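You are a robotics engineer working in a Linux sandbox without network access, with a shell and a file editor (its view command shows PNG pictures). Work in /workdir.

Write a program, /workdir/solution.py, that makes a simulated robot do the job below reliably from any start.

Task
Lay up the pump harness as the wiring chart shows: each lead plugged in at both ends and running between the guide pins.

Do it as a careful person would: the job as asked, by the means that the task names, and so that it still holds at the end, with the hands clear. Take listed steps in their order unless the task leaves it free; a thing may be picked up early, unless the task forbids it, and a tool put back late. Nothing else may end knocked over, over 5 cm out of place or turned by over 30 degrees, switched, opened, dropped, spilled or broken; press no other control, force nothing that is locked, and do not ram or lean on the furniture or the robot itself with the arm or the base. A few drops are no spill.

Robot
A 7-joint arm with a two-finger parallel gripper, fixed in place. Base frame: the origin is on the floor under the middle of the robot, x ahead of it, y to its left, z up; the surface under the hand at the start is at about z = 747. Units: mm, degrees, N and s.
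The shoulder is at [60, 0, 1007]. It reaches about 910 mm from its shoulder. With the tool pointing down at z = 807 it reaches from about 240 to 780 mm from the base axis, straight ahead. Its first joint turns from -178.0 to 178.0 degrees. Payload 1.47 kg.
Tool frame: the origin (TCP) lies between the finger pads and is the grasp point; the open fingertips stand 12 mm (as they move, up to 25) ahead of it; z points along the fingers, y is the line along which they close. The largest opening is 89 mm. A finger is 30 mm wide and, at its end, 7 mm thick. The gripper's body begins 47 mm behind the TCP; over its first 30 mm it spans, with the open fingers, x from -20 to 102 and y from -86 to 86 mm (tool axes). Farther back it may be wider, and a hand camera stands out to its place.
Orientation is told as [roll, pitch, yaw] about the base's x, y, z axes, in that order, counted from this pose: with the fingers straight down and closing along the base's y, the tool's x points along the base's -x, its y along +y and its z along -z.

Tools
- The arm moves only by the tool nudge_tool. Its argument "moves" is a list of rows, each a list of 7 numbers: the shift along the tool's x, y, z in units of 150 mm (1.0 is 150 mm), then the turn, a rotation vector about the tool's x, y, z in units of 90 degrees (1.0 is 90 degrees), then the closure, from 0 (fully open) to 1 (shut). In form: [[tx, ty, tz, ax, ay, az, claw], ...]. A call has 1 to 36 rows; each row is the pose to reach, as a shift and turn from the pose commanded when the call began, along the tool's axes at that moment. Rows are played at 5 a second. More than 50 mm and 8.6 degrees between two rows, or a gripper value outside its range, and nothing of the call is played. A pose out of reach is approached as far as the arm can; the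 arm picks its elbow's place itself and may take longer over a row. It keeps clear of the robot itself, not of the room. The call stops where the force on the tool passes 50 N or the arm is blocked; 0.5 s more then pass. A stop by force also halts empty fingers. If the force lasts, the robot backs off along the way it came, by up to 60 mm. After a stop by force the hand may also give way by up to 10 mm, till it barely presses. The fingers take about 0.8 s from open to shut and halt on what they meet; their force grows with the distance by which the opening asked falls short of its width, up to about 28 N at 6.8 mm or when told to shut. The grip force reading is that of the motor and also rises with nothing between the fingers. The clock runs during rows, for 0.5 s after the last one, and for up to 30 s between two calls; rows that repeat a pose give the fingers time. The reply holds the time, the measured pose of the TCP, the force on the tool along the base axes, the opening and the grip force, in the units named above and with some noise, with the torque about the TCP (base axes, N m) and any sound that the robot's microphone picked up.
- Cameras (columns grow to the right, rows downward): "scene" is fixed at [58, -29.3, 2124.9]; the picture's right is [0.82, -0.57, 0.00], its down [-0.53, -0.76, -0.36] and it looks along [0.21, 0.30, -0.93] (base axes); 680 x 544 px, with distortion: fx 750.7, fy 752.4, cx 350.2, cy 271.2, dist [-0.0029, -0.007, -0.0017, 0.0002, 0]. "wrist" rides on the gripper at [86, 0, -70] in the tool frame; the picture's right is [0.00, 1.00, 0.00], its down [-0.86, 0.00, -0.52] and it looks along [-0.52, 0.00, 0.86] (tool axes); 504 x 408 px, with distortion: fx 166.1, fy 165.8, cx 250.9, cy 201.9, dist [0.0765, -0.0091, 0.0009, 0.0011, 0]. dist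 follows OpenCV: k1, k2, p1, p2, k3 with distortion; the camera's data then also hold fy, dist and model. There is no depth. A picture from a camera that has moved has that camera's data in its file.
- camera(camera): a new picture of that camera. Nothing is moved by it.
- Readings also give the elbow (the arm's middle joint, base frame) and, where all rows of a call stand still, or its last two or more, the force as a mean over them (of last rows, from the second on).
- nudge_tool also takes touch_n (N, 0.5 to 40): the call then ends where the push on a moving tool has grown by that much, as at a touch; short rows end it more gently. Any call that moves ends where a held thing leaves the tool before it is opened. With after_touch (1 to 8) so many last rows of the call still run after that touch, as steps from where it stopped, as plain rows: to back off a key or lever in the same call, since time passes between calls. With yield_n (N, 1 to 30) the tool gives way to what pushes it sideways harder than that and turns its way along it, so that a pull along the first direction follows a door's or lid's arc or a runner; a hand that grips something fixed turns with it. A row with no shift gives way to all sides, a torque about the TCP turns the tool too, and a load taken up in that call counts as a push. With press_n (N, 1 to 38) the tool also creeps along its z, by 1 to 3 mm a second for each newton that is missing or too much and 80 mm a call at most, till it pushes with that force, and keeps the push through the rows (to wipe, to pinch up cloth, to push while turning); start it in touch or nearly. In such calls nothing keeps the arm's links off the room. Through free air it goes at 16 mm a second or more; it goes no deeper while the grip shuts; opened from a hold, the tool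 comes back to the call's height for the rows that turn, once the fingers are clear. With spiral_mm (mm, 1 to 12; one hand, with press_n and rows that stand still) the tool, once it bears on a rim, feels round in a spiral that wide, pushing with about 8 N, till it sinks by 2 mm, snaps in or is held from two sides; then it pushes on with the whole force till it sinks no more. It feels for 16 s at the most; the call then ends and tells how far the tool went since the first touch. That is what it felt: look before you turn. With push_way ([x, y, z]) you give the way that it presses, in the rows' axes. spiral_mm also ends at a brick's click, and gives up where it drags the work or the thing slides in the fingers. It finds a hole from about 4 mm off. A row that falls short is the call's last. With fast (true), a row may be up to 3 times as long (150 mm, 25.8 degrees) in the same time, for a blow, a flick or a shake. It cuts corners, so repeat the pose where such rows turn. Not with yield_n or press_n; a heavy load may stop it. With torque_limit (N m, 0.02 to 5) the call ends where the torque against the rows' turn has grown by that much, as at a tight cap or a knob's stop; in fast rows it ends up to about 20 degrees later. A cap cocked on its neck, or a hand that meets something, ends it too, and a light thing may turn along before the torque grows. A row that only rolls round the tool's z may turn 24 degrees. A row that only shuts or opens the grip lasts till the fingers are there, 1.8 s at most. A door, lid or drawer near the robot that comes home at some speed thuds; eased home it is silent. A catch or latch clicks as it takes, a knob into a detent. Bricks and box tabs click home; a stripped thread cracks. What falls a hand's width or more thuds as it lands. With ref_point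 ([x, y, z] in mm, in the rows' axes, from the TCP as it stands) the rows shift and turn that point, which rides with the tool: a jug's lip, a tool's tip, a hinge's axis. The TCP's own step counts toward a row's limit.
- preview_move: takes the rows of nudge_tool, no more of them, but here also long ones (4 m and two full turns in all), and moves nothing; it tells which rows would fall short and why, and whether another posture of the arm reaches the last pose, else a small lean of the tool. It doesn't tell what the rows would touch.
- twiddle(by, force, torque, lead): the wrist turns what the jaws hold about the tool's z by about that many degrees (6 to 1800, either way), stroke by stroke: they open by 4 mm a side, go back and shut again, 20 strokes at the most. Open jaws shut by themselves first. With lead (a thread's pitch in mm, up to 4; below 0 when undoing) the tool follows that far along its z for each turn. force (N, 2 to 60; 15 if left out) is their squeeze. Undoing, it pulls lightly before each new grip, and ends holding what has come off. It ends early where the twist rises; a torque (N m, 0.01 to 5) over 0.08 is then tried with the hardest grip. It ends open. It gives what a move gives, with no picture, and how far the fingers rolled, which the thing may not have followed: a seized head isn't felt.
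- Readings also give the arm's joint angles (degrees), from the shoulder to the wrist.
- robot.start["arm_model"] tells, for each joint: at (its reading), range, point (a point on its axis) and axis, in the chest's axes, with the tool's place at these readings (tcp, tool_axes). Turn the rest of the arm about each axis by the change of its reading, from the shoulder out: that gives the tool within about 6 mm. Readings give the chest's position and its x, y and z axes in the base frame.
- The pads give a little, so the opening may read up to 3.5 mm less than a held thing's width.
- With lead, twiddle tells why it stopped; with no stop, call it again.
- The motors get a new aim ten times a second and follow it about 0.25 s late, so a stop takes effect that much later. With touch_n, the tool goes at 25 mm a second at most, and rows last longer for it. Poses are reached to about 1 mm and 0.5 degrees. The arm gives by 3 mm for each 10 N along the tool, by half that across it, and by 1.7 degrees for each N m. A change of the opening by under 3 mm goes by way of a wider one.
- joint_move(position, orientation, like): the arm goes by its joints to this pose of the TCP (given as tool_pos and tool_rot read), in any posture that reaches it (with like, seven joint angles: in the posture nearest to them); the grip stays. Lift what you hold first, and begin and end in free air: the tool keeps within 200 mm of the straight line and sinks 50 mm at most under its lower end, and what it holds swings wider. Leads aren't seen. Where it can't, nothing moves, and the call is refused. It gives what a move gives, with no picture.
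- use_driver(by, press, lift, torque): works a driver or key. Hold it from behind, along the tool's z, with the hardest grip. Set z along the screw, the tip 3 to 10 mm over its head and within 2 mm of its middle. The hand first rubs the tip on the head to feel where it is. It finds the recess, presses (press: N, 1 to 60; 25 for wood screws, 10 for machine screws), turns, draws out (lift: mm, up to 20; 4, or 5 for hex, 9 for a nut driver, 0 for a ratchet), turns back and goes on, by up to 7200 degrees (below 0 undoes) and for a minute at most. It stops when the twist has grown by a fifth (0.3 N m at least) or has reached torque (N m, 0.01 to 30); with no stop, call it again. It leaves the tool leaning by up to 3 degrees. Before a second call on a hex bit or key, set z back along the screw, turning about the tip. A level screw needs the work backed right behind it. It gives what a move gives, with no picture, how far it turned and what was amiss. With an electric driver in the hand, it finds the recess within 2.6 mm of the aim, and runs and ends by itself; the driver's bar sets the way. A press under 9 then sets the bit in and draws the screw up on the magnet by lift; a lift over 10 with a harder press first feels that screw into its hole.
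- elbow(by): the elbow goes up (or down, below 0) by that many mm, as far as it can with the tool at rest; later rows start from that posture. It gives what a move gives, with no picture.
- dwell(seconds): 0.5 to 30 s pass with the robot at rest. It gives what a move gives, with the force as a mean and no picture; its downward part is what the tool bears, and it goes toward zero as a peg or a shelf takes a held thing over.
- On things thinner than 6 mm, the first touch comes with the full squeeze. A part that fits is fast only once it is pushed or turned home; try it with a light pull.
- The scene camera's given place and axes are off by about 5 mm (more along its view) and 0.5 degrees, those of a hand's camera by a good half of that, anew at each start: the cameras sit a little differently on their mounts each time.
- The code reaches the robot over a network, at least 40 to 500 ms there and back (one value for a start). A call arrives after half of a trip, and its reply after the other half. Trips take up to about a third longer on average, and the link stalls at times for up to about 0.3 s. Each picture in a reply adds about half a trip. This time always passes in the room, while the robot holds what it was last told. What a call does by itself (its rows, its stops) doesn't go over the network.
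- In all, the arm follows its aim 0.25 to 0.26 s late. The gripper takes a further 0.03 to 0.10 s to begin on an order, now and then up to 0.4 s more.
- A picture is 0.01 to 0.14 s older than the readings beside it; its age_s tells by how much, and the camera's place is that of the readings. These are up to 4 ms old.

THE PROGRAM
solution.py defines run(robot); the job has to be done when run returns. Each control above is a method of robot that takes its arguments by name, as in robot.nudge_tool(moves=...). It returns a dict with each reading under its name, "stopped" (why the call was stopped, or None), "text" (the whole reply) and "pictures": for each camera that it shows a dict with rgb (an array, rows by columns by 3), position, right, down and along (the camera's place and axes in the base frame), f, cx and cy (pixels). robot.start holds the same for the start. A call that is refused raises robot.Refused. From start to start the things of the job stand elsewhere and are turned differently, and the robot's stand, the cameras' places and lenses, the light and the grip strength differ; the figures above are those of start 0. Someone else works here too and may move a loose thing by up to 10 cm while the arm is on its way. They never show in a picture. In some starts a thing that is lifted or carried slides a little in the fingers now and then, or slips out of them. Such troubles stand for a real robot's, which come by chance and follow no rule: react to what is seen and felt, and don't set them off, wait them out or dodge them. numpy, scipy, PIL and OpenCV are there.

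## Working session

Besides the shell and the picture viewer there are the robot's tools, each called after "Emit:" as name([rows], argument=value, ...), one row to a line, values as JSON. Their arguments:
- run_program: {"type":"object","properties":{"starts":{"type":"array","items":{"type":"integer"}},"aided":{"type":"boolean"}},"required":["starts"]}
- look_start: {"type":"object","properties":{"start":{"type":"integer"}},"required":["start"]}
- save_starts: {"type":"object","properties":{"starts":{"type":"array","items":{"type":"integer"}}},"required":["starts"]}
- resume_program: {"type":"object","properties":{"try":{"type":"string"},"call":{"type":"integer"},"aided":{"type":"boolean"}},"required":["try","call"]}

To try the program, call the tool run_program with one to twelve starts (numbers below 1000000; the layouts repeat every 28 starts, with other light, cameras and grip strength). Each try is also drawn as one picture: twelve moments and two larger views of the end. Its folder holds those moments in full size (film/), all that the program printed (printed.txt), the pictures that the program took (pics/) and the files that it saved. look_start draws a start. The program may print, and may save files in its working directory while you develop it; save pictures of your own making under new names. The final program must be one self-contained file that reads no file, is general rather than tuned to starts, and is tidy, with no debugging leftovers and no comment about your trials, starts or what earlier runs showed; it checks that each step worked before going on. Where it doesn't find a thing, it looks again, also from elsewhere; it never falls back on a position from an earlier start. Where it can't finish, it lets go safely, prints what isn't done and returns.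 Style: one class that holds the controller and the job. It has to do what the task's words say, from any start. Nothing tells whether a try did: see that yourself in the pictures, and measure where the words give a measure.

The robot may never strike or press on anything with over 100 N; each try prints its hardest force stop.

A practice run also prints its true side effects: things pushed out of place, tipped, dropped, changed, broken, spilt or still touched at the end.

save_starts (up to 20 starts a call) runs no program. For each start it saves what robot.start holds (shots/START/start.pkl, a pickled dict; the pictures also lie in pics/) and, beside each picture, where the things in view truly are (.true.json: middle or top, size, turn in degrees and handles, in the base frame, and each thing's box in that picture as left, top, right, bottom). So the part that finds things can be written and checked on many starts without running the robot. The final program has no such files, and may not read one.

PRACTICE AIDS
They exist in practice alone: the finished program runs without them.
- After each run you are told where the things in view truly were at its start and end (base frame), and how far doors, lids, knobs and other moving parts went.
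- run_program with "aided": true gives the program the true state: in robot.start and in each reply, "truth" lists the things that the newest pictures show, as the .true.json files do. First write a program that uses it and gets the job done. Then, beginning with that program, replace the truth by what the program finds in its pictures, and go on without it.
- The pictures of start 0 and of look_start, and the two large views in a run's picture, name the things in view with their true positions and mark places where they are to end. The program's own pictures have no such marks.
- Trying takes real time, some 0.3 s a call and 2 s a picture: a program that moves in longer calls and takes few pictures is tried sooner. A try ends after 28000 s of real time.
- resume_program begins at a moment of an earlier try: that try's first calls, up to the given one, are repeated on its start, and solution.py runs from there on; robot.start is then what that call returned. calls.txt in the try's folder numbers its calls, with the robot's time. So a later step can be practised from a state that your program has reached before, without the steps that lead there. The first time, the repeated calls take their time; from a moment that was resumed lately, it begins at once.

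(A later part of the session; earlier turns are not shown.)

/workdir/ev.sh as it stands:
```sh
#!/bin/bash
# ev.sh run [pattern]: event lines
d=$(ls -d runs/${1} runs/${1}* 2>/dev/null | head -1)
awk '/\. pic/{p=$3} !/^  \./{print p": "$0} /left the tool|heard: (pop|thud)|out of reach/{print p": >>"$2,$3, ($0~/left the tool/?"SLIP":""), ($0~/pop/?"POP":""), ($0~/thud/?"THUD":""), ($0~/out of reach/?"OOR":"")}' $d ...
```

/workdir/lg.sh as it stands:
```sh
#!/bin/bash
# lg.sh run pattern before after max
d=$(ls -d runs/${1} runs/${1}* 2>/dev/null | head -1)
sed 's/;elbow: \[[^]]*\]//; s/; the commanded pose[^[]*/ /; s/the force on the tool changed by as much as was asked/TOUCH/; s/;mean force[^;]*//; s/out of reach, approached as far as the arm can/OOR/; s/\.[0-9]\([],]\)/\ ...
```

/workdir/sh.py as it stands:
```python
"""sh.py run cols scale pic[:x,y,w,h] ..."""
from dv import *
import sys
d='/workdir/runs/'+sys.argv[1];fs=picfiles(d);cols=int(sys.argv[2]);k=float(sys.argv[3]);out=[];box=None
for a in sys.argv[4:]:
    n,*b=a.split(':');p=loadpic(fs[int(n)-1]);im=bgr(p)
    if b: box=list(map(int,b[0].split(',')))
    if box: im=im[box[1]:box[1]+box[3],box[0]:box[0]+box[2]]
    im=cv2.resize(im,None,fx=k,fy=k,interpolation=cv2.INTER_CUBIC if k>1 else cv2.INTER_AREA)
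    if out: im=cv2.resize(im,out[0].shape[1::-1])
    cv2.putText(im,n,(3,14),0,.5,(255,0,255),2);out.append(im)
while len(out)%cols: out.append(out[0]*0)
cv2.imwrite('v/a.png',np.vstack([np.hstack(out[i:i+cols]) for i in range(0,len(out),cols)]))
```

Emit:
run_program(starts=[47,38,34,29], aided=true)

```text
start 47: the program ran to its end; ended at 1324 s after 781 calls; force stops 0; side effects: none; picture: runs/025_start47/film.png
truly, at the start (base frame, mm): red harness lead middle [460.0, 347.0, 743.0]; red harness plug middle [327.0, 336.0, 746.0], turned -76.0 degrees; red harness plug middle [337.0, 294.0, 746.0], turned -76.0 degrees; blue harness lead middle [384.0, -224.0, 743.0]; blue harness plug middle [272.0, -153.0, 746.0], turned -90.0 degrees; blue harness plug middle [271.0, -197.0, 746.0], turned -90.0 degrees; yellow harness lead middle [419.0, -345.0, 743.0]; yellow harness plug middle [290.0, -380.0, 746.0], turned -65.0 degrees; yellow harness plug middle [308.0, -420.0, 746.0], turned -65.0 degrees; green harness lead middle [539.0, 460.0, 743.0]; green harness plug middle [405.0, 466.0, 746.0], turned -83.0 degrees; green harness plug middle [410.0, 422.0, 746.0], turned -83.0 degrees; black harness lead middle [314.0, 195.0, 743.0]; black harness plug middle [237.0, 134.0, 746.0], turned -89.0 degrees; black harness plug middle [237.0, 90.0, 746.0], turned -89.0 degrees; wiring chart middle [770.0, 76.0, 873.0], turned -91.0 degrees
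truly, at the end (base frame, mm): red harness lead middle [452.0, 11.0, 814.0]; red harness plug middle [501.0, 135.0, 785.0], turned 142.0 degrees; red harness plug middle [387.0, -135.0, 785.0], turned -5.0 degrees; blue harness lead middle [433.0, -19.0, 788.0]; blue harness plug middle [463.0, 135.0, 785.0], turned -174.0 degrees; blue harness plug middle [501.0, -135.0, 786.0], turned -145.0 degrees; yellow harness lead middle [412.0, 1.0, 817.0]; yellow harness plug middle [425.0, 136.0, 785.0], turned -175.0 degrees; yellow harness plug middle [349.0, -135.0, 785.0], turned -5.0 degrees; green harness lead middle [441.0, -1.0, 825.0]; green harness plug middle [387.0, 134.0, 785.0], turned -129.0 degrees; green harness plug middle [463.0, -135.0, 785.0], turned -3.0 degrees; black harness lead middle [377.0, 4.0, 788.0]; black harness plug middle [349.0, 136.0, 785.0], turned -16.0 degrees; black harness plug middle [425.0, -135.0, 785.0], turned -6.0 degrees
black: the plug lies too awkwardly to grip
5 of 5 leads are plugged in and run between the guide pins

start 38: the program ran to its end; ended at 2202 s after 1015 calls; force stops 0; side effects: none; picture: runs/025_start38/film.png
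truly, at the start (base frame, mm): red harness lead middle [505.0, 344.0, 744.0]; red harness plug middle [367.0, 345.0, 746.0], turned -81.0 degrees; red harness plug middle [385.0, 288.0, 746.0], turned -82.0 degrees; blue harness lead middle [512.0, -293.0, 743.0]; blue harness plug middle [404.0, -215.0, 746.0], turned -116.0 degrees; blue harness plug middle [384.0, -254.0, 746.0], turned -116.0 degrees; yellow harness lead middle [524.0, -354.0, 743.0]; yellow harness plug middle [396.0, -313.0, 746.0], turned -67.0 degrees; yellow harness plug middle [413.0, -354.0, 746.0], turned -67.0 degrees; green harness lead middle [452.0, 366.0, 743.0]; green harness plug middle [351.0, 454.0, 746.0], turned -119.0 degrees; green harness plug middle [328.0, 416.0, 746.0], turned -123.0 degrees; black harness lead middle [366.0, 205.0, 743.0]; black harness plug middle [248.0, 204.0, 746.0], turned -104.0 degrees; black harness plug middle [237.0, 162.0, 746.0], turned -104.0 degrees; wiring chart middle [679.0, -16.0, 873.0], turned -85.0 degrees
truly, at the end (base frame, mm): red harness lead middle [455.0, 33.0, 785.0]; red harness plug middle [432.0, 232.0, 754.0], turned -179.0 degrees; red harness plug middle [387.0, -134.0, 785.0], turned -6.0 degrees; blue harness lead middle [443.0, 1.0, 804.0]; blue harness plug middle [463.0, 135.0, 785.0], turned -176.0 degrees; blue harness plug middle [501.0, -135.0, 786.0], turned 41.0 degrees; yellow harness lead middle [408.0, -9.0, 813.0]; yellow harness plug middle [425.0, 135.0, 786.0], turned -175.0 degrees; yellow harness plug middle [349.0, -135.0, 785.0], turned -47.0 degrees; green harness lead middle [477.0, 17.0, 810.0]; green harness plug middle [463.0, -135.0, 785.0], turned 175.0 degrees; green harness plug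 middle [387.0, 135.0, 785.0], turned 7.0 degrees; black harness lead middle [407.0, -9.0, 799.0]; black harness plug middle [349.0, 135.0, 785.0], turned -175.0 degrees; black harness plug middle [425.0, -135.0, 785.0], turned -3.0 degrees; wiring chart middle [679.0, -16.0, 873.0], turned -85.0 degrees
green: the fingers met something beside the plug
the fingers did not close on the cable alone
ABORT

start 34: the program ran to its end; ended at 1201 s after 707 calls; force stops 0; side effects: none; picture: runs/025_start34/film.png
truly, at the start (base frame, mm): red harness lead middle [468.0, 431.0, 743.0]; red harness plug middle [334.0, 433.0, 746.0], turned -81.0 degrees; red harness plug middle [341.0, 389.0, 746.0], turned -81.0 degrees; blue harness lead middle [446.0, -136.0, 743.0]; blue harness plug middle [313.0, -127.0, 746.0], turned -85.0 degrees; blue harness plug middle [317.0, -170.0, 746.0], turned -85.0 degrees; yellow harness lead middle [525.0, -300.0, 743.0]; yellow harness plug middle [419.0, -219.0, 746.0], turned -118.0 degrees; yellow harness plug middle [399.0, -258.0, 746.0], turned -118.0 degrees; green harness lead middle [508.0, 608.0, 743.0]; green harness plug middle [375.0, 596.0, 746.0], turned -75.0 degrees; green harness plug middle [386.0, 553.0, 746.0], turned -75.0 degrees; black harness lead middle [392.0, 309.0, 743.0]; black harness plug middle [273.0, 318.0, 746.0], turned -109.0 degrees; black harness plug middle [259.0, 276.0, 746.0], turned -109.0 degrees
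truly, at the end (base frame, mm): red harness lead middle [448.0, 106.0, 818.0]; red harness plug middle [501.0, 235.0, 785.0], turned -172.0 degrees; red harness plug middle [387.0, -35.0, 785.0], turned -5.0 degrees; blue harness lead middle [462.0, 100.0, 819.0]; blue harness plug middle [463.0, 235.0, 785.0], turned -175.0 degrees; blue harness plug middle [501.0, -34.0, 786.0], turned 40.0 degrees; yellow harness lead middle [410.0, 94.0, 821.0]; yellow harness plug middle [425.0, 235.0, 785.0], turned -176.0 degrees; yellow harness plug middle [349.0, -34.0, 786.0], turned -51.0 degrees; green harness lead middle [434.0, 102.0, 824.0]; green harness plug middle [387.0, 235.0, 785.0], turned -175.0 degrees; green harness plug middle [463.0, -35.0, 785.0], turned -5.0 degrees; black harness lead middle [404.0, 94.0, 804.0]; black harness plug middle [349.0, 235.0, 785.0], turned -176.0 degrees; black harness plug middle [425.0, -35.0, 785.0], turned -5.0 degrees; wiring chart middle [714.0, 1.0, 873.0], turned -88.0 degrees
5 of 5 leads are plugged in and run between the guide pins

start 29: the program ran to its end; ended at 2200 s after 1252 calls; force stops 1, the hardest at 50 N; side effects: none; picture: runs/025_start29/film.png
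truly, at the start (base frame, mm): red harness lead middle [113.0, 715.0, 744.0]; red harness plug middle [26.0, 611.0, 746.0], turned -38.0 degrees; red harness plug middle [50.0, 601.0, 746.0], turned -38.0 degrees; blue harness lead middle [447.0, 324.0, 752.0]; blue harness plug middle [329.0, 264.0, 746.0], turned -41.0 degrees; blue harness plug middle [363.0, 235.0, 746.0], turned -41.0 degrees; yellow harness lead middle [523.0, 237.0, 743.0]; yellow harness plug middle [413.0, 161.0, 746.0], turned -46.0 degrees; yellow harness plug middle [444.0, 130.0, 746.0], turned -46.0 degrees; green harness lead middle [64.0, 703.0, 744.0]; green harness plug middle [-59.0, 668.0, 746.0], turned -59.0 degrees; green harness plug middle [-48.0, 622.0, 746.0], turned -58.0 degrees; black harness lead middle [176.0, 607.0, 743.0]; black harness plug middle [89.0, 537.0, 746.0], turned -73.0 degrees; black harness plug middle [102.0, 495.0, 746.0], turned -73.0 degrees
truly, at the end (base frame, mm): red harness lead middle [344.0, 486.0, 796.0]; red harness plug middle [294.0, 626.0, 785.0], turned -150.0 degrees; red harness plug middle [404.0, 356.0, 786.0], turned 40.0 degrees; blue harness lead middle [362.0, 504.0, 795.0]; blue harness plug middle [267.0, 599.0, 785.0], turned -103.0 degrees; blue harness plug middle [485.0, 436.0, 785.0], turned -3.0 degrees; yellow harness lead middle [316.0, 460.0, 793.0]; yellow harness plug middle [240.0, 573.0, 785.0], turned -108.0 degrees; yellow harness plug middle [378.0, 328.0, 785.0], turned 127.0 degrees; green harness lead middle [338.0, 491.0, 803.0]; green harness plug middle [214.0, 546.0, 785.0], turned -73.0 degrees; green harness plug middle [458.0, 409.0, 785.0], turned 41.0 degrees; black harness lead middle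 [325.0, 465.0, 789.0]; black harness plug middle [187.0, 519.0, 787.0], turned 113.0 degrees; black harness plug middle [431.0, 382.0, 785.0], turned 39.0 degrees
the arm was stopped (stopped in row 13: the force on the tool passed its limit at 50 N (the readings are from after the stop); the commanded pose is now the measured one)
the fingers did not close on the cable alone
ABORT
```

```bash
cd /workdir; cat > pv.sh <<'E'
#!/bin/bash
W=200 ./ev.sh $1 "${2:-PATHS|GRASP|LEAD|!!|>>|PRESS|LAYOUT|TEASE}" | sed 's/ u[0-9]\b//g; s/PATHS //; s/ x\[/[/g; s/\]\]/]/g; s/\[\[/[/g; s/ | / /g; s/\] \[/;/g; s/GRASP/ G/; s/ cost / c/' | cut -c1-${W:-150}
E
chmod +x pv.sh; for r in 38 29; do echo == $r; ./pv.sh 025_start$r; done
```

```text
== 38
13: LEAD black
35: bla:454[45 35]
35:  G 454 266 [51.6 3 33.3 0.9] h 27 t -16 r 0.0 c5.2
43: bla:458[8 -3]
49: LEAD blue
68: blu:448[152 -29] bla:458[8 -3]
68:  G 448 172 [132.8 43.6 -5.1 0.9] h -33 t 10 r 16.0 c10.5
76: blu:446[134 -20] bla:458[8 -9]
76:  G 446 264 [128.6 -11.5 -8.5 1 ] h 59 t 0 r -18.0 c7.4
84: blu:448[18 -6] bla:454[10 -9]
84:  G 448 152 [24 31.5 26.9 0.9] h -88 t -20 r 0.0 c12.0
92: blu:448[17 -7] bla:456[9 -13]
92:  G 448 156 [ 9.4 30.9 17.9 0.9] h -88 t -20 r 0.0 c15.1
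100: blu:448[17 -7] bla:460[8 -13]
106: LEAD red
120: LAYOUT False
128: LAYOUT False
136: LAYOUT False
143: blu:450[17 -6] bla:456[11 -8]
143:  G 450 160 [ 6.2 29.8 17.5 1 ] h -88 t -20 r 0.0 c14.7
151: blu:452[21 -10] bla:460[8 -12]
151:  G 452 290 [ 27 -37.9 44.1 0.8] h -23 t 20 r 0.0 c16.3
159: blu:448[32 -2] bla:458[9 -13]
159:  G 448 144 [17.2 35 21.6 1 ] h -67 t -20 r 0.0 c12.0
167: blu:448[24 -2] bla:464[9 -14]
167:  G 448 146 [ 6.9 31.8 19.2 0.8] h -76 t -20 r 0.0 c16.0
175: blu:448[20 -9] bla:460[9 -13]
181: LEAD yellow
200: blu:448[20 -9] yel:454[23 73] bla:456[7 -10]
200:  G 448 180 [ 8.4 36.9 7.7 1 ] h -33 t -20 r 0.0 c26.4
208: blu:446[18 -7] yel:452[19 70] bla:460[9 -14]
208:  G 452 194 [ 44 -13 73.3 0.9] h -24 t 4 r 0.0 c3.9
216: blu:448[24 -4] yel:452[3 14] bla:464[9 -11]
216:  G 448 306 [ 28 -42.9 27.1 1 ] h -57 t 20 r 0.0 c29.4
224: blu:450[15 2] yel:452[1 9] bla:462[7 -10]
224:  G 450 138 [-17.5 57.1 57.3 0.8] h -89 t -20 r 0.0 c15.9
232: blu:448[18 25] yel:454[7 4] bla:466[9 -11]
232: LEAD green
238: !! green: the fingers met something beside the plug
258: blu:446[19 25] yel:454[8 5] gre:452[107 9] bla:464[9 -11]
258:  G 446 282 [ -3.8 -33.5 -9.1 0.8] h -90 t 20 r 0.0 c17.6
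258: !! the fingers did not close on the cable alone
== 29
13: LEAD blue
32: blu:448[177 52]
32:  G 448 238 [176.5 10 49.5 0.7] h -78 t 11 r 14.0 c8.6
40: blu:450[9 -13]
46: LEAD black
65: blu:454[8 -12] bla:460[-163 -7]
65:  G 460 196 [-154.8 10.3 -8.3 0.8] h 49 t 0 r 0.0 c9.5
73: blu:452[9 -12] bla:454[-134 -11]
73:  G 454 284 [-102.7 -20.3 35.2 0.8] h -23 t 0 r 0.0 c7.4
81: blu:452[12 -17] bla:454[-124 -7]
81:  G 454 184 [-118.5 16.1 -9 0.8] h 71 t 9 r 0.0 c7.9
89: blu:452[7 -10] bla:456[-33 -7;-20 20;11 26]
95: LEAD yellow
114: blu:450[10 -14] yel:450[67 19] bla:456[-33 -6;-21 20;11 26]
114:  G 450 194 [ 68.4 -14.7 7.5 1 ] h -96 t -20 r 0.0 c4.8
122: blu:456[9 -14] yel:454[6 -1] bla:460[-44 -11;-20 5;17 -5]
122:  G 460 188 [-51.9 14.6 -16.4 1 ] h -72 t 0 r 0.0 c8.4
130: blu:452[8 -13] yel:452[3 -8] bla:458[-8 1;8 -5;30 -6]
130:  G 458 196 [-3.4 27.4 -1.1 0.9] h -91 t -3 r 0.0 c11.0
138: blu:454[13 -17] yel:448[2 -5] bla:458[27 -1]
138:  G 458 200 [-0.6 33.7 -7.7 0.9] h -95 t -17 r 0.0 c5.9
138: !! the arm was stopped (stopped in row 13: the force on the tool passed its limit at 50 N (the readings are from after the stop); the commanded p
145: blu:448[9 -8] u10 yel:452[2 -7] bla:456[27 -1]
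148: LEAD red
167: red:456[121 2] blu:452[9 -14] yel:450[3 -7] bla:454[27 -1]
167:  G 456 250 [ 97.8 -48.3 -10.5 1 ] h 24 t -3 r -6.0 c6.7
175: red:458[9 -5] blu:450[11 -8] u18 yel:450[-1 -4] bla:450[36 2]
175:  G 450 184 [ 8.6 49.4 -0.8 0.9] h -69 t -20 r 0.0 c10.9
183: red:456[6 10] blu:454[9 -15] yel:454[6 -4] bla:460[31 -7]
183:  G 460 328 [ 21.6 -41.4 17.6 0.9] h 53 t -16 r 0.0 c12.0
191: red:458[7 2] blu:454[9 -12] yel:452[-3 -11] bla:456[34 15]
191:  G 456 180 [15.8 52 5.3 0.9] h -50 t -20 r 0.0 c8.1
191: !! the fingers did not close on the cable alone
198: red:458[7 4] blu:450[10 -13] yel:452[-6 -6] bla:456[34 16]
198: LEAD green
217: red:460[8 2] blu:452[9 -12] yel:454[-6 -8] gre:456[111 58] bla:454[34 16]
217:  G 456 250 [129.7 24.5 61.8 0.7] h 71 t 10 r 0.0 c9.1
225: red:456[1 -5] blu:450[6 -8] u12 yel:450[-6 -8] gre:456[8 -6] bla:462[39 8]
225:  G 462 168 [ 9.6 59.4 11 0.8] h -40 t -20 r 0.0 c43.7
233: red:460[3 -8] blu:446[12 -11] u20 yel:454[-5 -13] gre:454[8 -7] bla:448[39 5]
233:  G 448 178 [11.2 36.4 1.7 1 ] h -2 t -20 r 0.0 c50.4
241: red:458[7 -3] blu:450[12 -16] yel:452[-5 -10] gre:446[1 -7] bla:454[39 9]
241:  G 454 146 [-14.1 54.6 12.1 0.9] h -41 t -20 r 0.0 c15.5
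249: red:458[9 -2] blu:444[12 -8] u42 yel:452[0 -5] gre:452[9 -11] bla:412[42 -5]
256: red:458[9 -2] blu:448[12 -8] u40 yel:462[0 -13] gre:456[12 -13] bla:412[41 -5]
256:  G 412 144 [ 3.4 44.2 13.5 0.9] h -70 t -20 r 0.0 c13.4
264: red:454[45 -1] blu:452[9 -13] yel:450[38 -2] gre:424[56 5] u36 bla:452[58 3]
264:  G 454 306 [ -2 -37.5 45.9 0.8] h 17 t -20 r 0.0 c21.4
272: red:456[48 1] blu:456[9 -10] yel:454[48 -6] gre:452[53 -2] bla:454[60 4]
272:  G 454 150 [52 38.3 42.5 0.7] h -95 t -20 r 0.0 c78.1
280: red:456[55 12] blu:440[10 -13] yel:458[48 -8] gre:454[53 -1] bla:450[27 -4]
280:  G 454 296 [ 35.4 -47.6 24.3 1 ] h -42 t 20 r 0.0 c29.4
288: red:456[44 11] blu:450[10 -14] yel:456[46 -9] gre:456[47 8] bla:422[30 -6]
288:  G 456 324 [-16.7 -44.3 43.6 0.8] h 12 t -20 r 0.0 c24.6
296: red:456[40 21] blu:438[11 -13] u14 yel:458[47 -5] gre:450[50 9] bla:424[48 -11]
296:  G 458 308 [-10.9 -48.9 8 0.8] h 12 t -20 r 0.0 c56.0
304: red:458[43 20] blu:436[10 -13] yel:452[47 -11] gre:452[50 -1] bla:428[43 -15]
311: red:454[43 20] blu:436[10 -15] yel:456[47 -11] gre:454[50 0] bla:416[42 -14]
311:  G 454 204 [ 43.6 -18.2 14.2 1 ] h 68 t 20 r 0.0 c7.7
319: red:456[54 43] blu:424[9 -12] yel:450[36 -11] gre:444[62 9] bla:420[27 -12]
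319:  G 450 152 [ 24 43.5 -13 0.8] h -63 t -3 r 0.0 c72.5
327: red:454[23 40] blu:444[12 -18] yel:454[7 -3] gre:446[66 -10] bla:404[9 -14]
327:  G 446 246 [ 62.5 -7.6 -12.5 1 ] h 61 t 7 r 0.0 c3.4
335: red:458[25 7] blu:444[12 -17] yel:458[8 -4] gre:444[8 15] bla:376[-1 -5]
335:  G 376 148 [-11.4 29.1 4.3 1 ] h -68 t -20 r 0.0 c8.1
343: red:456[24 7] blu:446[9 -13] yel:454[9 -7] gre:442[7 16] bla:382[-1 -5]
343:  G 456 292 [-32.5 -47.1 -5.7 0.7] h -30 t 20 r 0.0 c58.0
```

```bash
cd /workdir && cp -r runs/025_* data/ && python3 sh.py 025_start38 4 1.15 65:130,70,244,220 69 73 77 81 85 89 93 && cp v/a.png v/b.png && python3 sh.py 025_start29 4 1.15 62:130,70,244,220 66 70 74 78 82 86 115 && python3 -c "
import cv2,numpy as np
cv2.imwrite('v/a.png',np.vstack([cv2.imread('v/b.png'),cv2.imread('v/a.png')]))"
```

```text
(no output)
```

View /workdir/v/a.png

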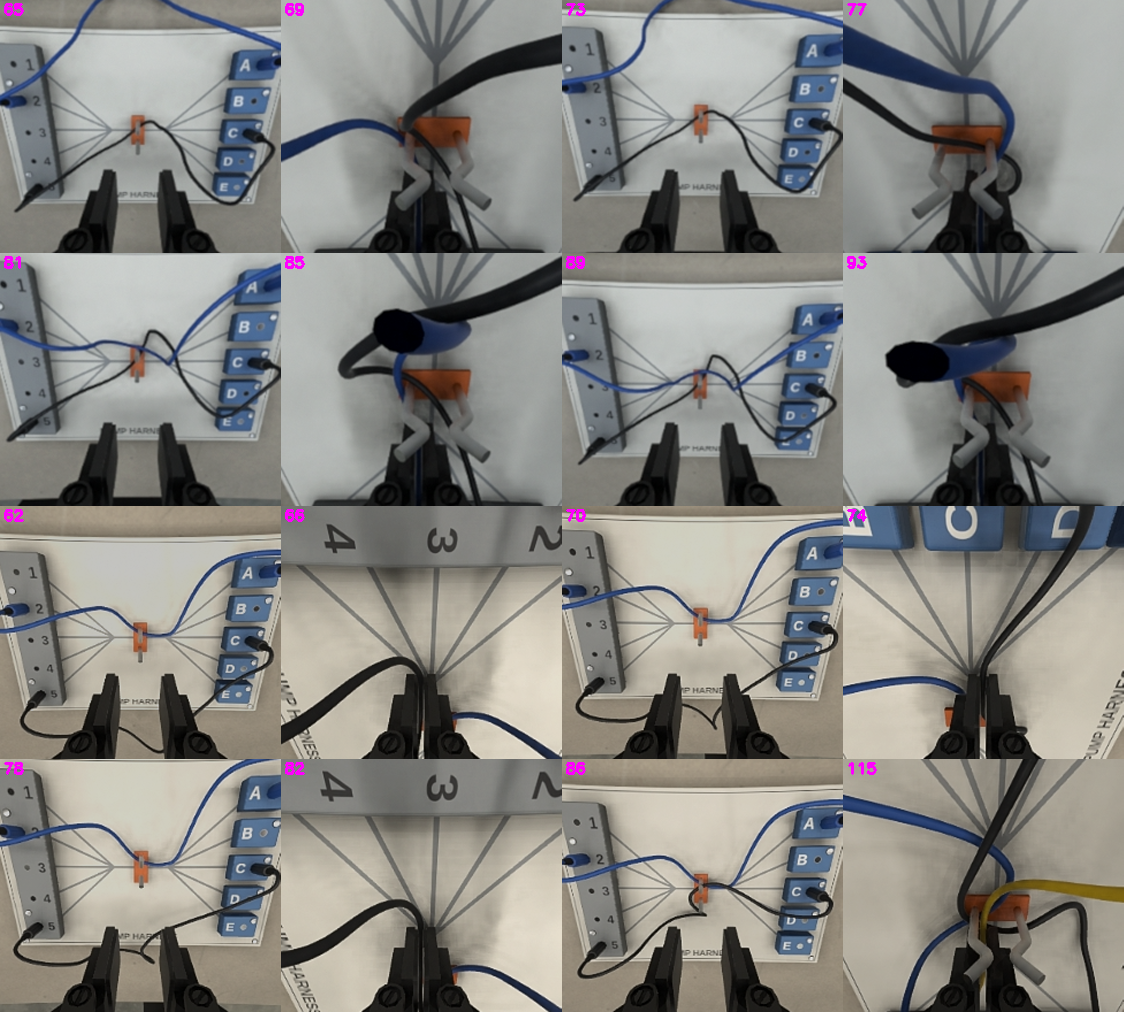

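```bash
cd /workdir && W=200 ./lg.sh 025_start29 'GRASP 458 200' 0 9 1; W=190 ./lg.sh 025_start38 'LAYOUT False' 15 0 1;  W=150 ./ev.sh 025_start38 | sed -n '/LEAD red/,/PATHS/p'
```

```text
GRASP 458 200 [-0.6 33.7 -7.7  0] h -95 t -17 r 0.0 cost 5.9
  . 507 894s 13  P: [317 354 948];F: [-0 1 -0];op: 25.8 [51 -9 2 131 3 52 -19]
  . 508 897s 13  P: [323 441 947];F: [-0 -0 -0];op: 25.8 [56 12 0 104 8 68 57]
  . 509 900s 13  P: [324 486 827];F: [-0 -0 0];op: 25.8;stopped in row 13: the force on the tool passed its limit at 50 N (the readings are from after the stop) [56 24 1 112 24 43 89]
!! the arm was stopped (stopped in row 13: the force on the tool passed its limit at 50 N (the readings are from after the stop) 
  . 510 901s 2  P: [324 486 827];F: [-0 -1 -0];op: 25.8 [56 24 1 112 24 43 89]
  . 511 904s 9  P: [330 477 949];F: [-0 0 -0];op: 25.8 [55 13 0 106 20 59 94]
  . 512 905s 2  P: [330 477 948];F: [0 -0 0];op: 25.8 [55 13 0 106 20 59 94]
  . 513 907s joint 0  P: [225 285 1110];F: [0 0 0];op: 25.8 [63 -28 -2 120 -1 88 16]
  . 514 910s 10  P: [276 286 1007];F: [-0 0 0];op: 25.8 [72 -31 -21 139 -2 62 -47]
DEPTH 7 7.0 0.0 5
  . 431 901s 2  P: [432 255 771];F: [-0 1 0];op: 12.1 [32 19 8 130 -34 39 123]
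  . 432 903s 8  P: [432 255 871];F: [0 0 -0];op: 12.1 [31 6 11 127 -25 52 113]
  . 433 906s 10  P: [503 136 1001];F: [-0 0 -0];op: 12.1 [22 3 5 109 -20 77 116]
  . 434 910s 13  P: [499 177 843];F: [-0 -0 -0];op: 12.1 [47 55 2 83 -54 113 148]
  . 435 914s 13 {'touch_n': 5.0} P: [498 152 811];F: [-0 0 0];op: 12.1 [45 56 1 87 -54 108 151]
  . 436 915s 1 {'touch_n': 5.0} P: [498 152 808];F: [-0 0 -0];op: 12.1 [45 56 1 87 -54 108 151]
  . 437 928s 3 {'press_n': 20} P: [498 153 795];F: [-1 -0 1];op: 12.1;the tool went since the first touch: [-1 2 -4];stopped in row 3: it sank and bears again or is held from two sides [48 6
  . 438 930s 8 {'touch_n': 22} P: [498 153 795];F: [-6 0 18];op: 12.1 [48 63 -2 82 -54 111 153]
  . 440 934s 8  P: [497 176 825];F: [-0 -0 -0];op: 12.1 [48 57 0 83 -52 111 148]
  . 441 937s 10 {'touch_n': 5.0} P: [499 153 810];F: [-0 -1 -0];op: 12.1 [47 56 -2 86 -53 108 151]
  . 442 938s 1 {'touch_n': 5.0} P: [499 152 808];F: [-0 -0 0];op: 12.1 [47 57 -2 86 -53 108 151]
  . 443 956s 3 {'press_n': 20} P: [498 151 798];F: [0 -2 4];op: 12.1;the tool went since the first touch: [-0 -0 -2] [48 58 -3 87 -53 106 151]
  . 444 958s 8 {'touch_n': 22} P: [499 151 797];F: [-5 -2 19];op: 12.1 [48 59 -3 86 -52 107 151]
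  . 446 962s 8  P: [494 179 824];F: [-1 -0 0];op: 12.1 [50 57 -3 83 -51 110 148]
LAYOUT False
106: LEAD red
109: PLUG red fit 0.99 at [-59 345 -26] h 10 p -3
112: PLUG red fit 0.99 at [-40 288 -28] h 8 p 0
112: DEPTH 3.9 3.9 0.0 5
112: SPOT [ 63 273 -28]
115: PLUG red fit 0.95 at [ 6 255 -22] h -54 p 20
118: PLUG red fit 0.96 at [ 6 255 -23] h -55 p 23
118: DEPTH 7 7.0 0.0 5
120: LAYOUT False
120: SPOT [ 56 246 -28]
123: PLUG red fit 0.98 at [ 57 250 -24] h -101 p 15
126: PLUG red fit 0.97 at [ 58 250 -25] h -102 p 14
126: DEPTH 7 7.0 0.0 5
128: LAYOUT False
128: SPOT [ 56 246 -28]
131: PLUG red fit 0.97 at [ 54 247 -24] h -103 p 24
134: PLUG red fit 0.98 at [ 54 247 -23] h -104 p 22
134: DEPTH 7 7.0 0.0 5
136: LAYOUT False
136: SPOT [ 56 246 -28]
143: PATHS blu:450 x[[17 -6]] u0 | bla:456 x[[11 -8]] u6
```

```bash
cd /workdir && ls && wc -l src/*.py && cat bd.sh && cat src/p1_base.py
```

```text
__pycache__
bd.sh
cs.py
data
dv.py
e1.py
e2.py
e3.py
e4.py
e5.py
e6.py
e7.py
ed.py
ev.sh
kin.py
lg.sh
lib0.py
lib1.py
log.txt
m1.py
mk.sh
mock.py
ms.py
pics
pp.py
pr.sh
pv.sh
runs
sh.py
shots
solution.py
src
src_v1
src_v2
src_v3
src_v4
start0
t1.py
t10.py
t11.py
t12.py
t13.py
t14.py
t15.py
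t16.py
t17.py
t18.py
t19.py
t2.py
t20.py
t3.py
t4.py
t5.py
t6.py
t7.py
t8.py
t9.py
tile.py
unit.py
v
vw.py
zoom.py
   76 src/dev.py
  162 src/p1_base.py
  103 src/p2_board.py
  110 src/p3_plug.py
  136 src/p4_cable.py
  739 src/p5_job.py
 1326 total
#!/bin/bash
cd /workdir; cat src/p[1-9]*.py > solution.py; [ "$1" = final ] || cat src/dev.py >> solution.py; python3 -m py_compile solution.py
"""Lay up the pump harness: plug in five leads and lay each between the guide pins.

Lengths are in mm, angles in degrees.  Board coordinates have their origin at the
guide, level with the tops of the sockets: u runs toward sockets 1 and A, v toward
the numbered strip, w upward.
"""
import re
from collections import Counter, namedtuple
from contextlib import suppress
from itertools import cycle
from types import SimpleNamespace

import cv2
import numpy as np
from scipy import ndimage, optimize, sparse
from scipy.sparse.csgraph import dijkstra
from scipy.spatial import cKDTree
from scipy.spatial.transform import Rotation

# The wiring chart: colour of the lead, and its two sockets.
WIRING = {"red": "1D", "blue": "2A", "yellow": "3E", "green": "4B", "black": "5C"}

SOCKETS = {name: np.array([76.0 - 38 * i, v, 0.0])
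           for names, v in (("12345", 135), ("ABCDE", -135)) for i, name in enumerate(names)}
SOCKET_Z = 773.0           # first guess at the height of the sockets; it is measured later
TABLE_W, BOARD_W, PLATE_W, NECK_W, PIN_TOP_W = -33.5, -21.5, -17.5, 23.5, 35.5
SEATED_W, BOOT_TOP_W = 12.0, 35.0          # the middle and the top of a plug that is fully home
LEAD_LENGTH = 450.0
PINS = np.array([(u, 0.0, w) for u in (-13, 13) for w in np.arange(PLATE_W, PIN_TOP_W + 3, 2)])
HUES = {"red": -1, "orange": -42, "yellow": -84, "green": -150, "blue": 125}

UP = np.array([0.0, 0.0, 1.0])
CAMERA = np.array([86.0, 0.0, -70.0])      # the hand camera, in the tool frame
TOOL_DOWN = np.diag([-1.0, 1.0, -1.0])     # the tool's axes at roll, pitch and yaw of zero
FINGERTIP = 25.0                           # how far the nearly shut fingertips lead the TCP


# ---------------------------------------------------------------- geometry

def unit(vector):
    return np.asarray(vector, float) / np.linalg.norm(vector)


def wrap(angle):
    return (angle + 180) % 360 - 180


def ramp(value, low, high):
    """0 at `low`, 1 at `high`, linear in between."""
    return np.clip((value - low) / (high - low), 0, 1)


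def along(heading, pitch=0.0):
    """Unit vector with this heading, rising by `pitch`."""
    h, p = np.radians(heading), np.radians(pitch)
    return np.stack(np.broadcast_arrays(np.cos(h) * np.cos(p), np.sin(h) * np.cos(p), np.sin(p)), -1)


def heading_of(vector):
    return float(np.degrees(np.arctan2(vector[1], vector[0])))


def pitch_of(vector):
    return float(np.degrees(np.arctan2(vector[2], np.hypot(vector[0], vector[1]))))


def turn(axis, angle):
    return Rotation.from_euler(axis, angle, degrees=True).as_matrix()


def to_base(board, points):
    return np.asarray(points, float) @ turn("z", board.yaw).T + board.origin


def to_board(board, points):
    return (np.asarray(points, float) - board.origin) @ turn("z", board.yaw)


def ground(points):
    """The height of what is built or lies under these board points: table, board or socket row."""
    u, v = abs(points[..., 0]), abs(points[..., 1])
    return np.where((u < 96) & (v > 108) & (v < 155), 0.0, np.where((u < 116) & (v < 176), BOARD_W, TABLE_W))


def grid(*axes):
    return np.stack(np.meshgrid(*axes, indexing="ij"), -1)


# ---------------------------------------------------------------- pictures

def make_view(picture, opening=None):
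    """A picture with its camera and colour maps; `opening` masks the fingers in a hand picture."""
    left, _, right = np.linalg.svd(np.array([picture["right"], picture["down"], picture["along"]], float))
    view = SimpleNamespace(origin=np.array(picture["position"], float), axes=left @ right,
                           focal=np.array([picture["f"], picture.get("fy", picture["f"])], float),
                           centre=np.array([picture["cx"], picture["cy"]], float),
                           dist=np.array(picture.get("dist", np.zeros(5)), float))
    rgb = np.asarray(picture["rgb"], np.float32)
    view.clear = np.ones(rgb.shape[:2], np.float32)
    if opening is not None:
        edge = np.array([(.11, .05), (.17, .18), (.21, .38), (.29, .48), (.55, .66), (.82, .74), (9, .78), (9, 9)])
        edge[:, 0] += opening * np.array([.0047, .0048, .0054, .0066, .008, .009, 0, 0])
        outline = np.vstack([edge, edge[::-1] * [-1, 1]]) * view.focal + view.centre
        cv2.fillPoly(view.clear, [np.round(outline).astype(np.int32)], 0)

    logs = np.log(rgb + 8)
    maps = np.dstack([logs[..., 0] - logs[..., 1], logs[..., 2] - logs[..., 1], logs.mean(-1)])
    usable = maps[view.clear > 0]
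    maps -= np.median(usable[usable[:, 2] >= np.median(usable[:, 2])], axis=0)
    view.tint, view.light = maps[..., :2].copy(), maps[..., 2].copy()
    view.strength = np.hypot(maps[..., 0], maps[..., 1])
    hue = np.degrees(np.arctan2(maps[..., 1], maps[..., 0]))
    view.colour = {name: ramp(view.strength, .18, .5) * ramp(abs(wrap(hue - centre)), width + 14, width) * view.clear
                   for (name, centre), width in zip(HUES.items(), (16, 12, 16, 24, 24))}
    around = cv2.morphologyEx(cv2.GaussianBlur(view.light, (0, 0), 1), cv2.MORPH_CLOSE, np.ones((31, 31), np.uint8))
    darkness = -np.maximum(view.light, view.light - around)
    neutral = ramp(view.strength, .42, .26) * view.clear
    view.dark = ramp(darkness, .45, 1.0) * view.clear
    view.colour["black"] = view.dark * neutral

    # A black plug's glossy faces are no darker than its shadow, but the shadow keeps the table's warm tint.
    coolness = np.clip(128 + 200 * cv2.GaussianBlur(maps[..., 1] - maps[..., 0], (0, 0), .7), 0, 255).astype(np.uint8)
    coolness = np.clip((coolness - cv2.medianBlur(coolness, 51).astype(np.float32)) / 200, -.05, .18)
    view.plastic = {**view.colour, "black": ramp(darkness + 6 * coolness, .9, 1.5) * ramp(darkness, .2, .4) * neutral}
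    return view


def corrected(view, fix):
    """The view with its camera turned (fix[:3]) and shifted (fix[3:]) in its own axes."""
    axes = Rotation.from_rotvec(fix[:3], degrees=True).as_matrix() @ view.axes
    return SimpleNamespace(**{**vars(view), "axes": axes, "origin": view.origin + fix[3:] @ view.axes})


def project(view, points):
    """Pixels of base-frame points; far outside the picture for points that it cannot show."""
    local = (np.asarray(points, float) - view.origin) @ view.axes.T
    depth = np.maximum(local[..., 2], 1e-3)
    x, y = local[..., 0] / depth, local[..., 1] / depth
    r = x * x + y * y
    k1, k2, p1, p2, k3 = view.dist
    gain = 1 + r * (k1 + r * (k2 + r * k3))
    flat = np.stack([x * gain + 2 * p1 * x * y + p2 * (r + 2 * x * x),
                     y * gain + 2 * p2 * x * y + p1 * (r + 2 * y * y)], -1)
    return np.where((r < 4.5)[..., None], flat * view.focal + view.centre, -1000.0)


def on_plane(view, pixels, z):
    """The points at height z that these pixels show."""
    matrix = np.array([[view.focal[0], 0, view.centre[0]], [0, view.focal[1], view.centre[1]], [0, 0, 1]])
    flat = cv2.undistortPoints(np.asarray(pixels, float).reshape(-1, 1, 2), matrix, view.dist).reshape(-1, 2)
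    rays = np.c_[flat, np.ones(len(flat))] @ view.axes
    return view.origin + rays * ((z - view.origin[2]) / np.minimum(rays[:, 2], -1e-3))[:, None]


def sample(image, pixels, outside=0.0):
    """Interpolated values of a one-channel map at pixels of any shape."""
    flat = pixels.reshape(-1, 2).astype(np.float32)
    padded = np.vstack([flat, np.zeros((-len(flat) % 1024, 2), np.float32)]).reshape(-1, 1024, 2)
    values = cv2.remap(np.asarray(image, np.float32), padded, None, cv2.INTER_LINEAR, borderValue=outside)
    return values.ravel()[:len(flat)].reshape(pixels.shape[:-1])
```

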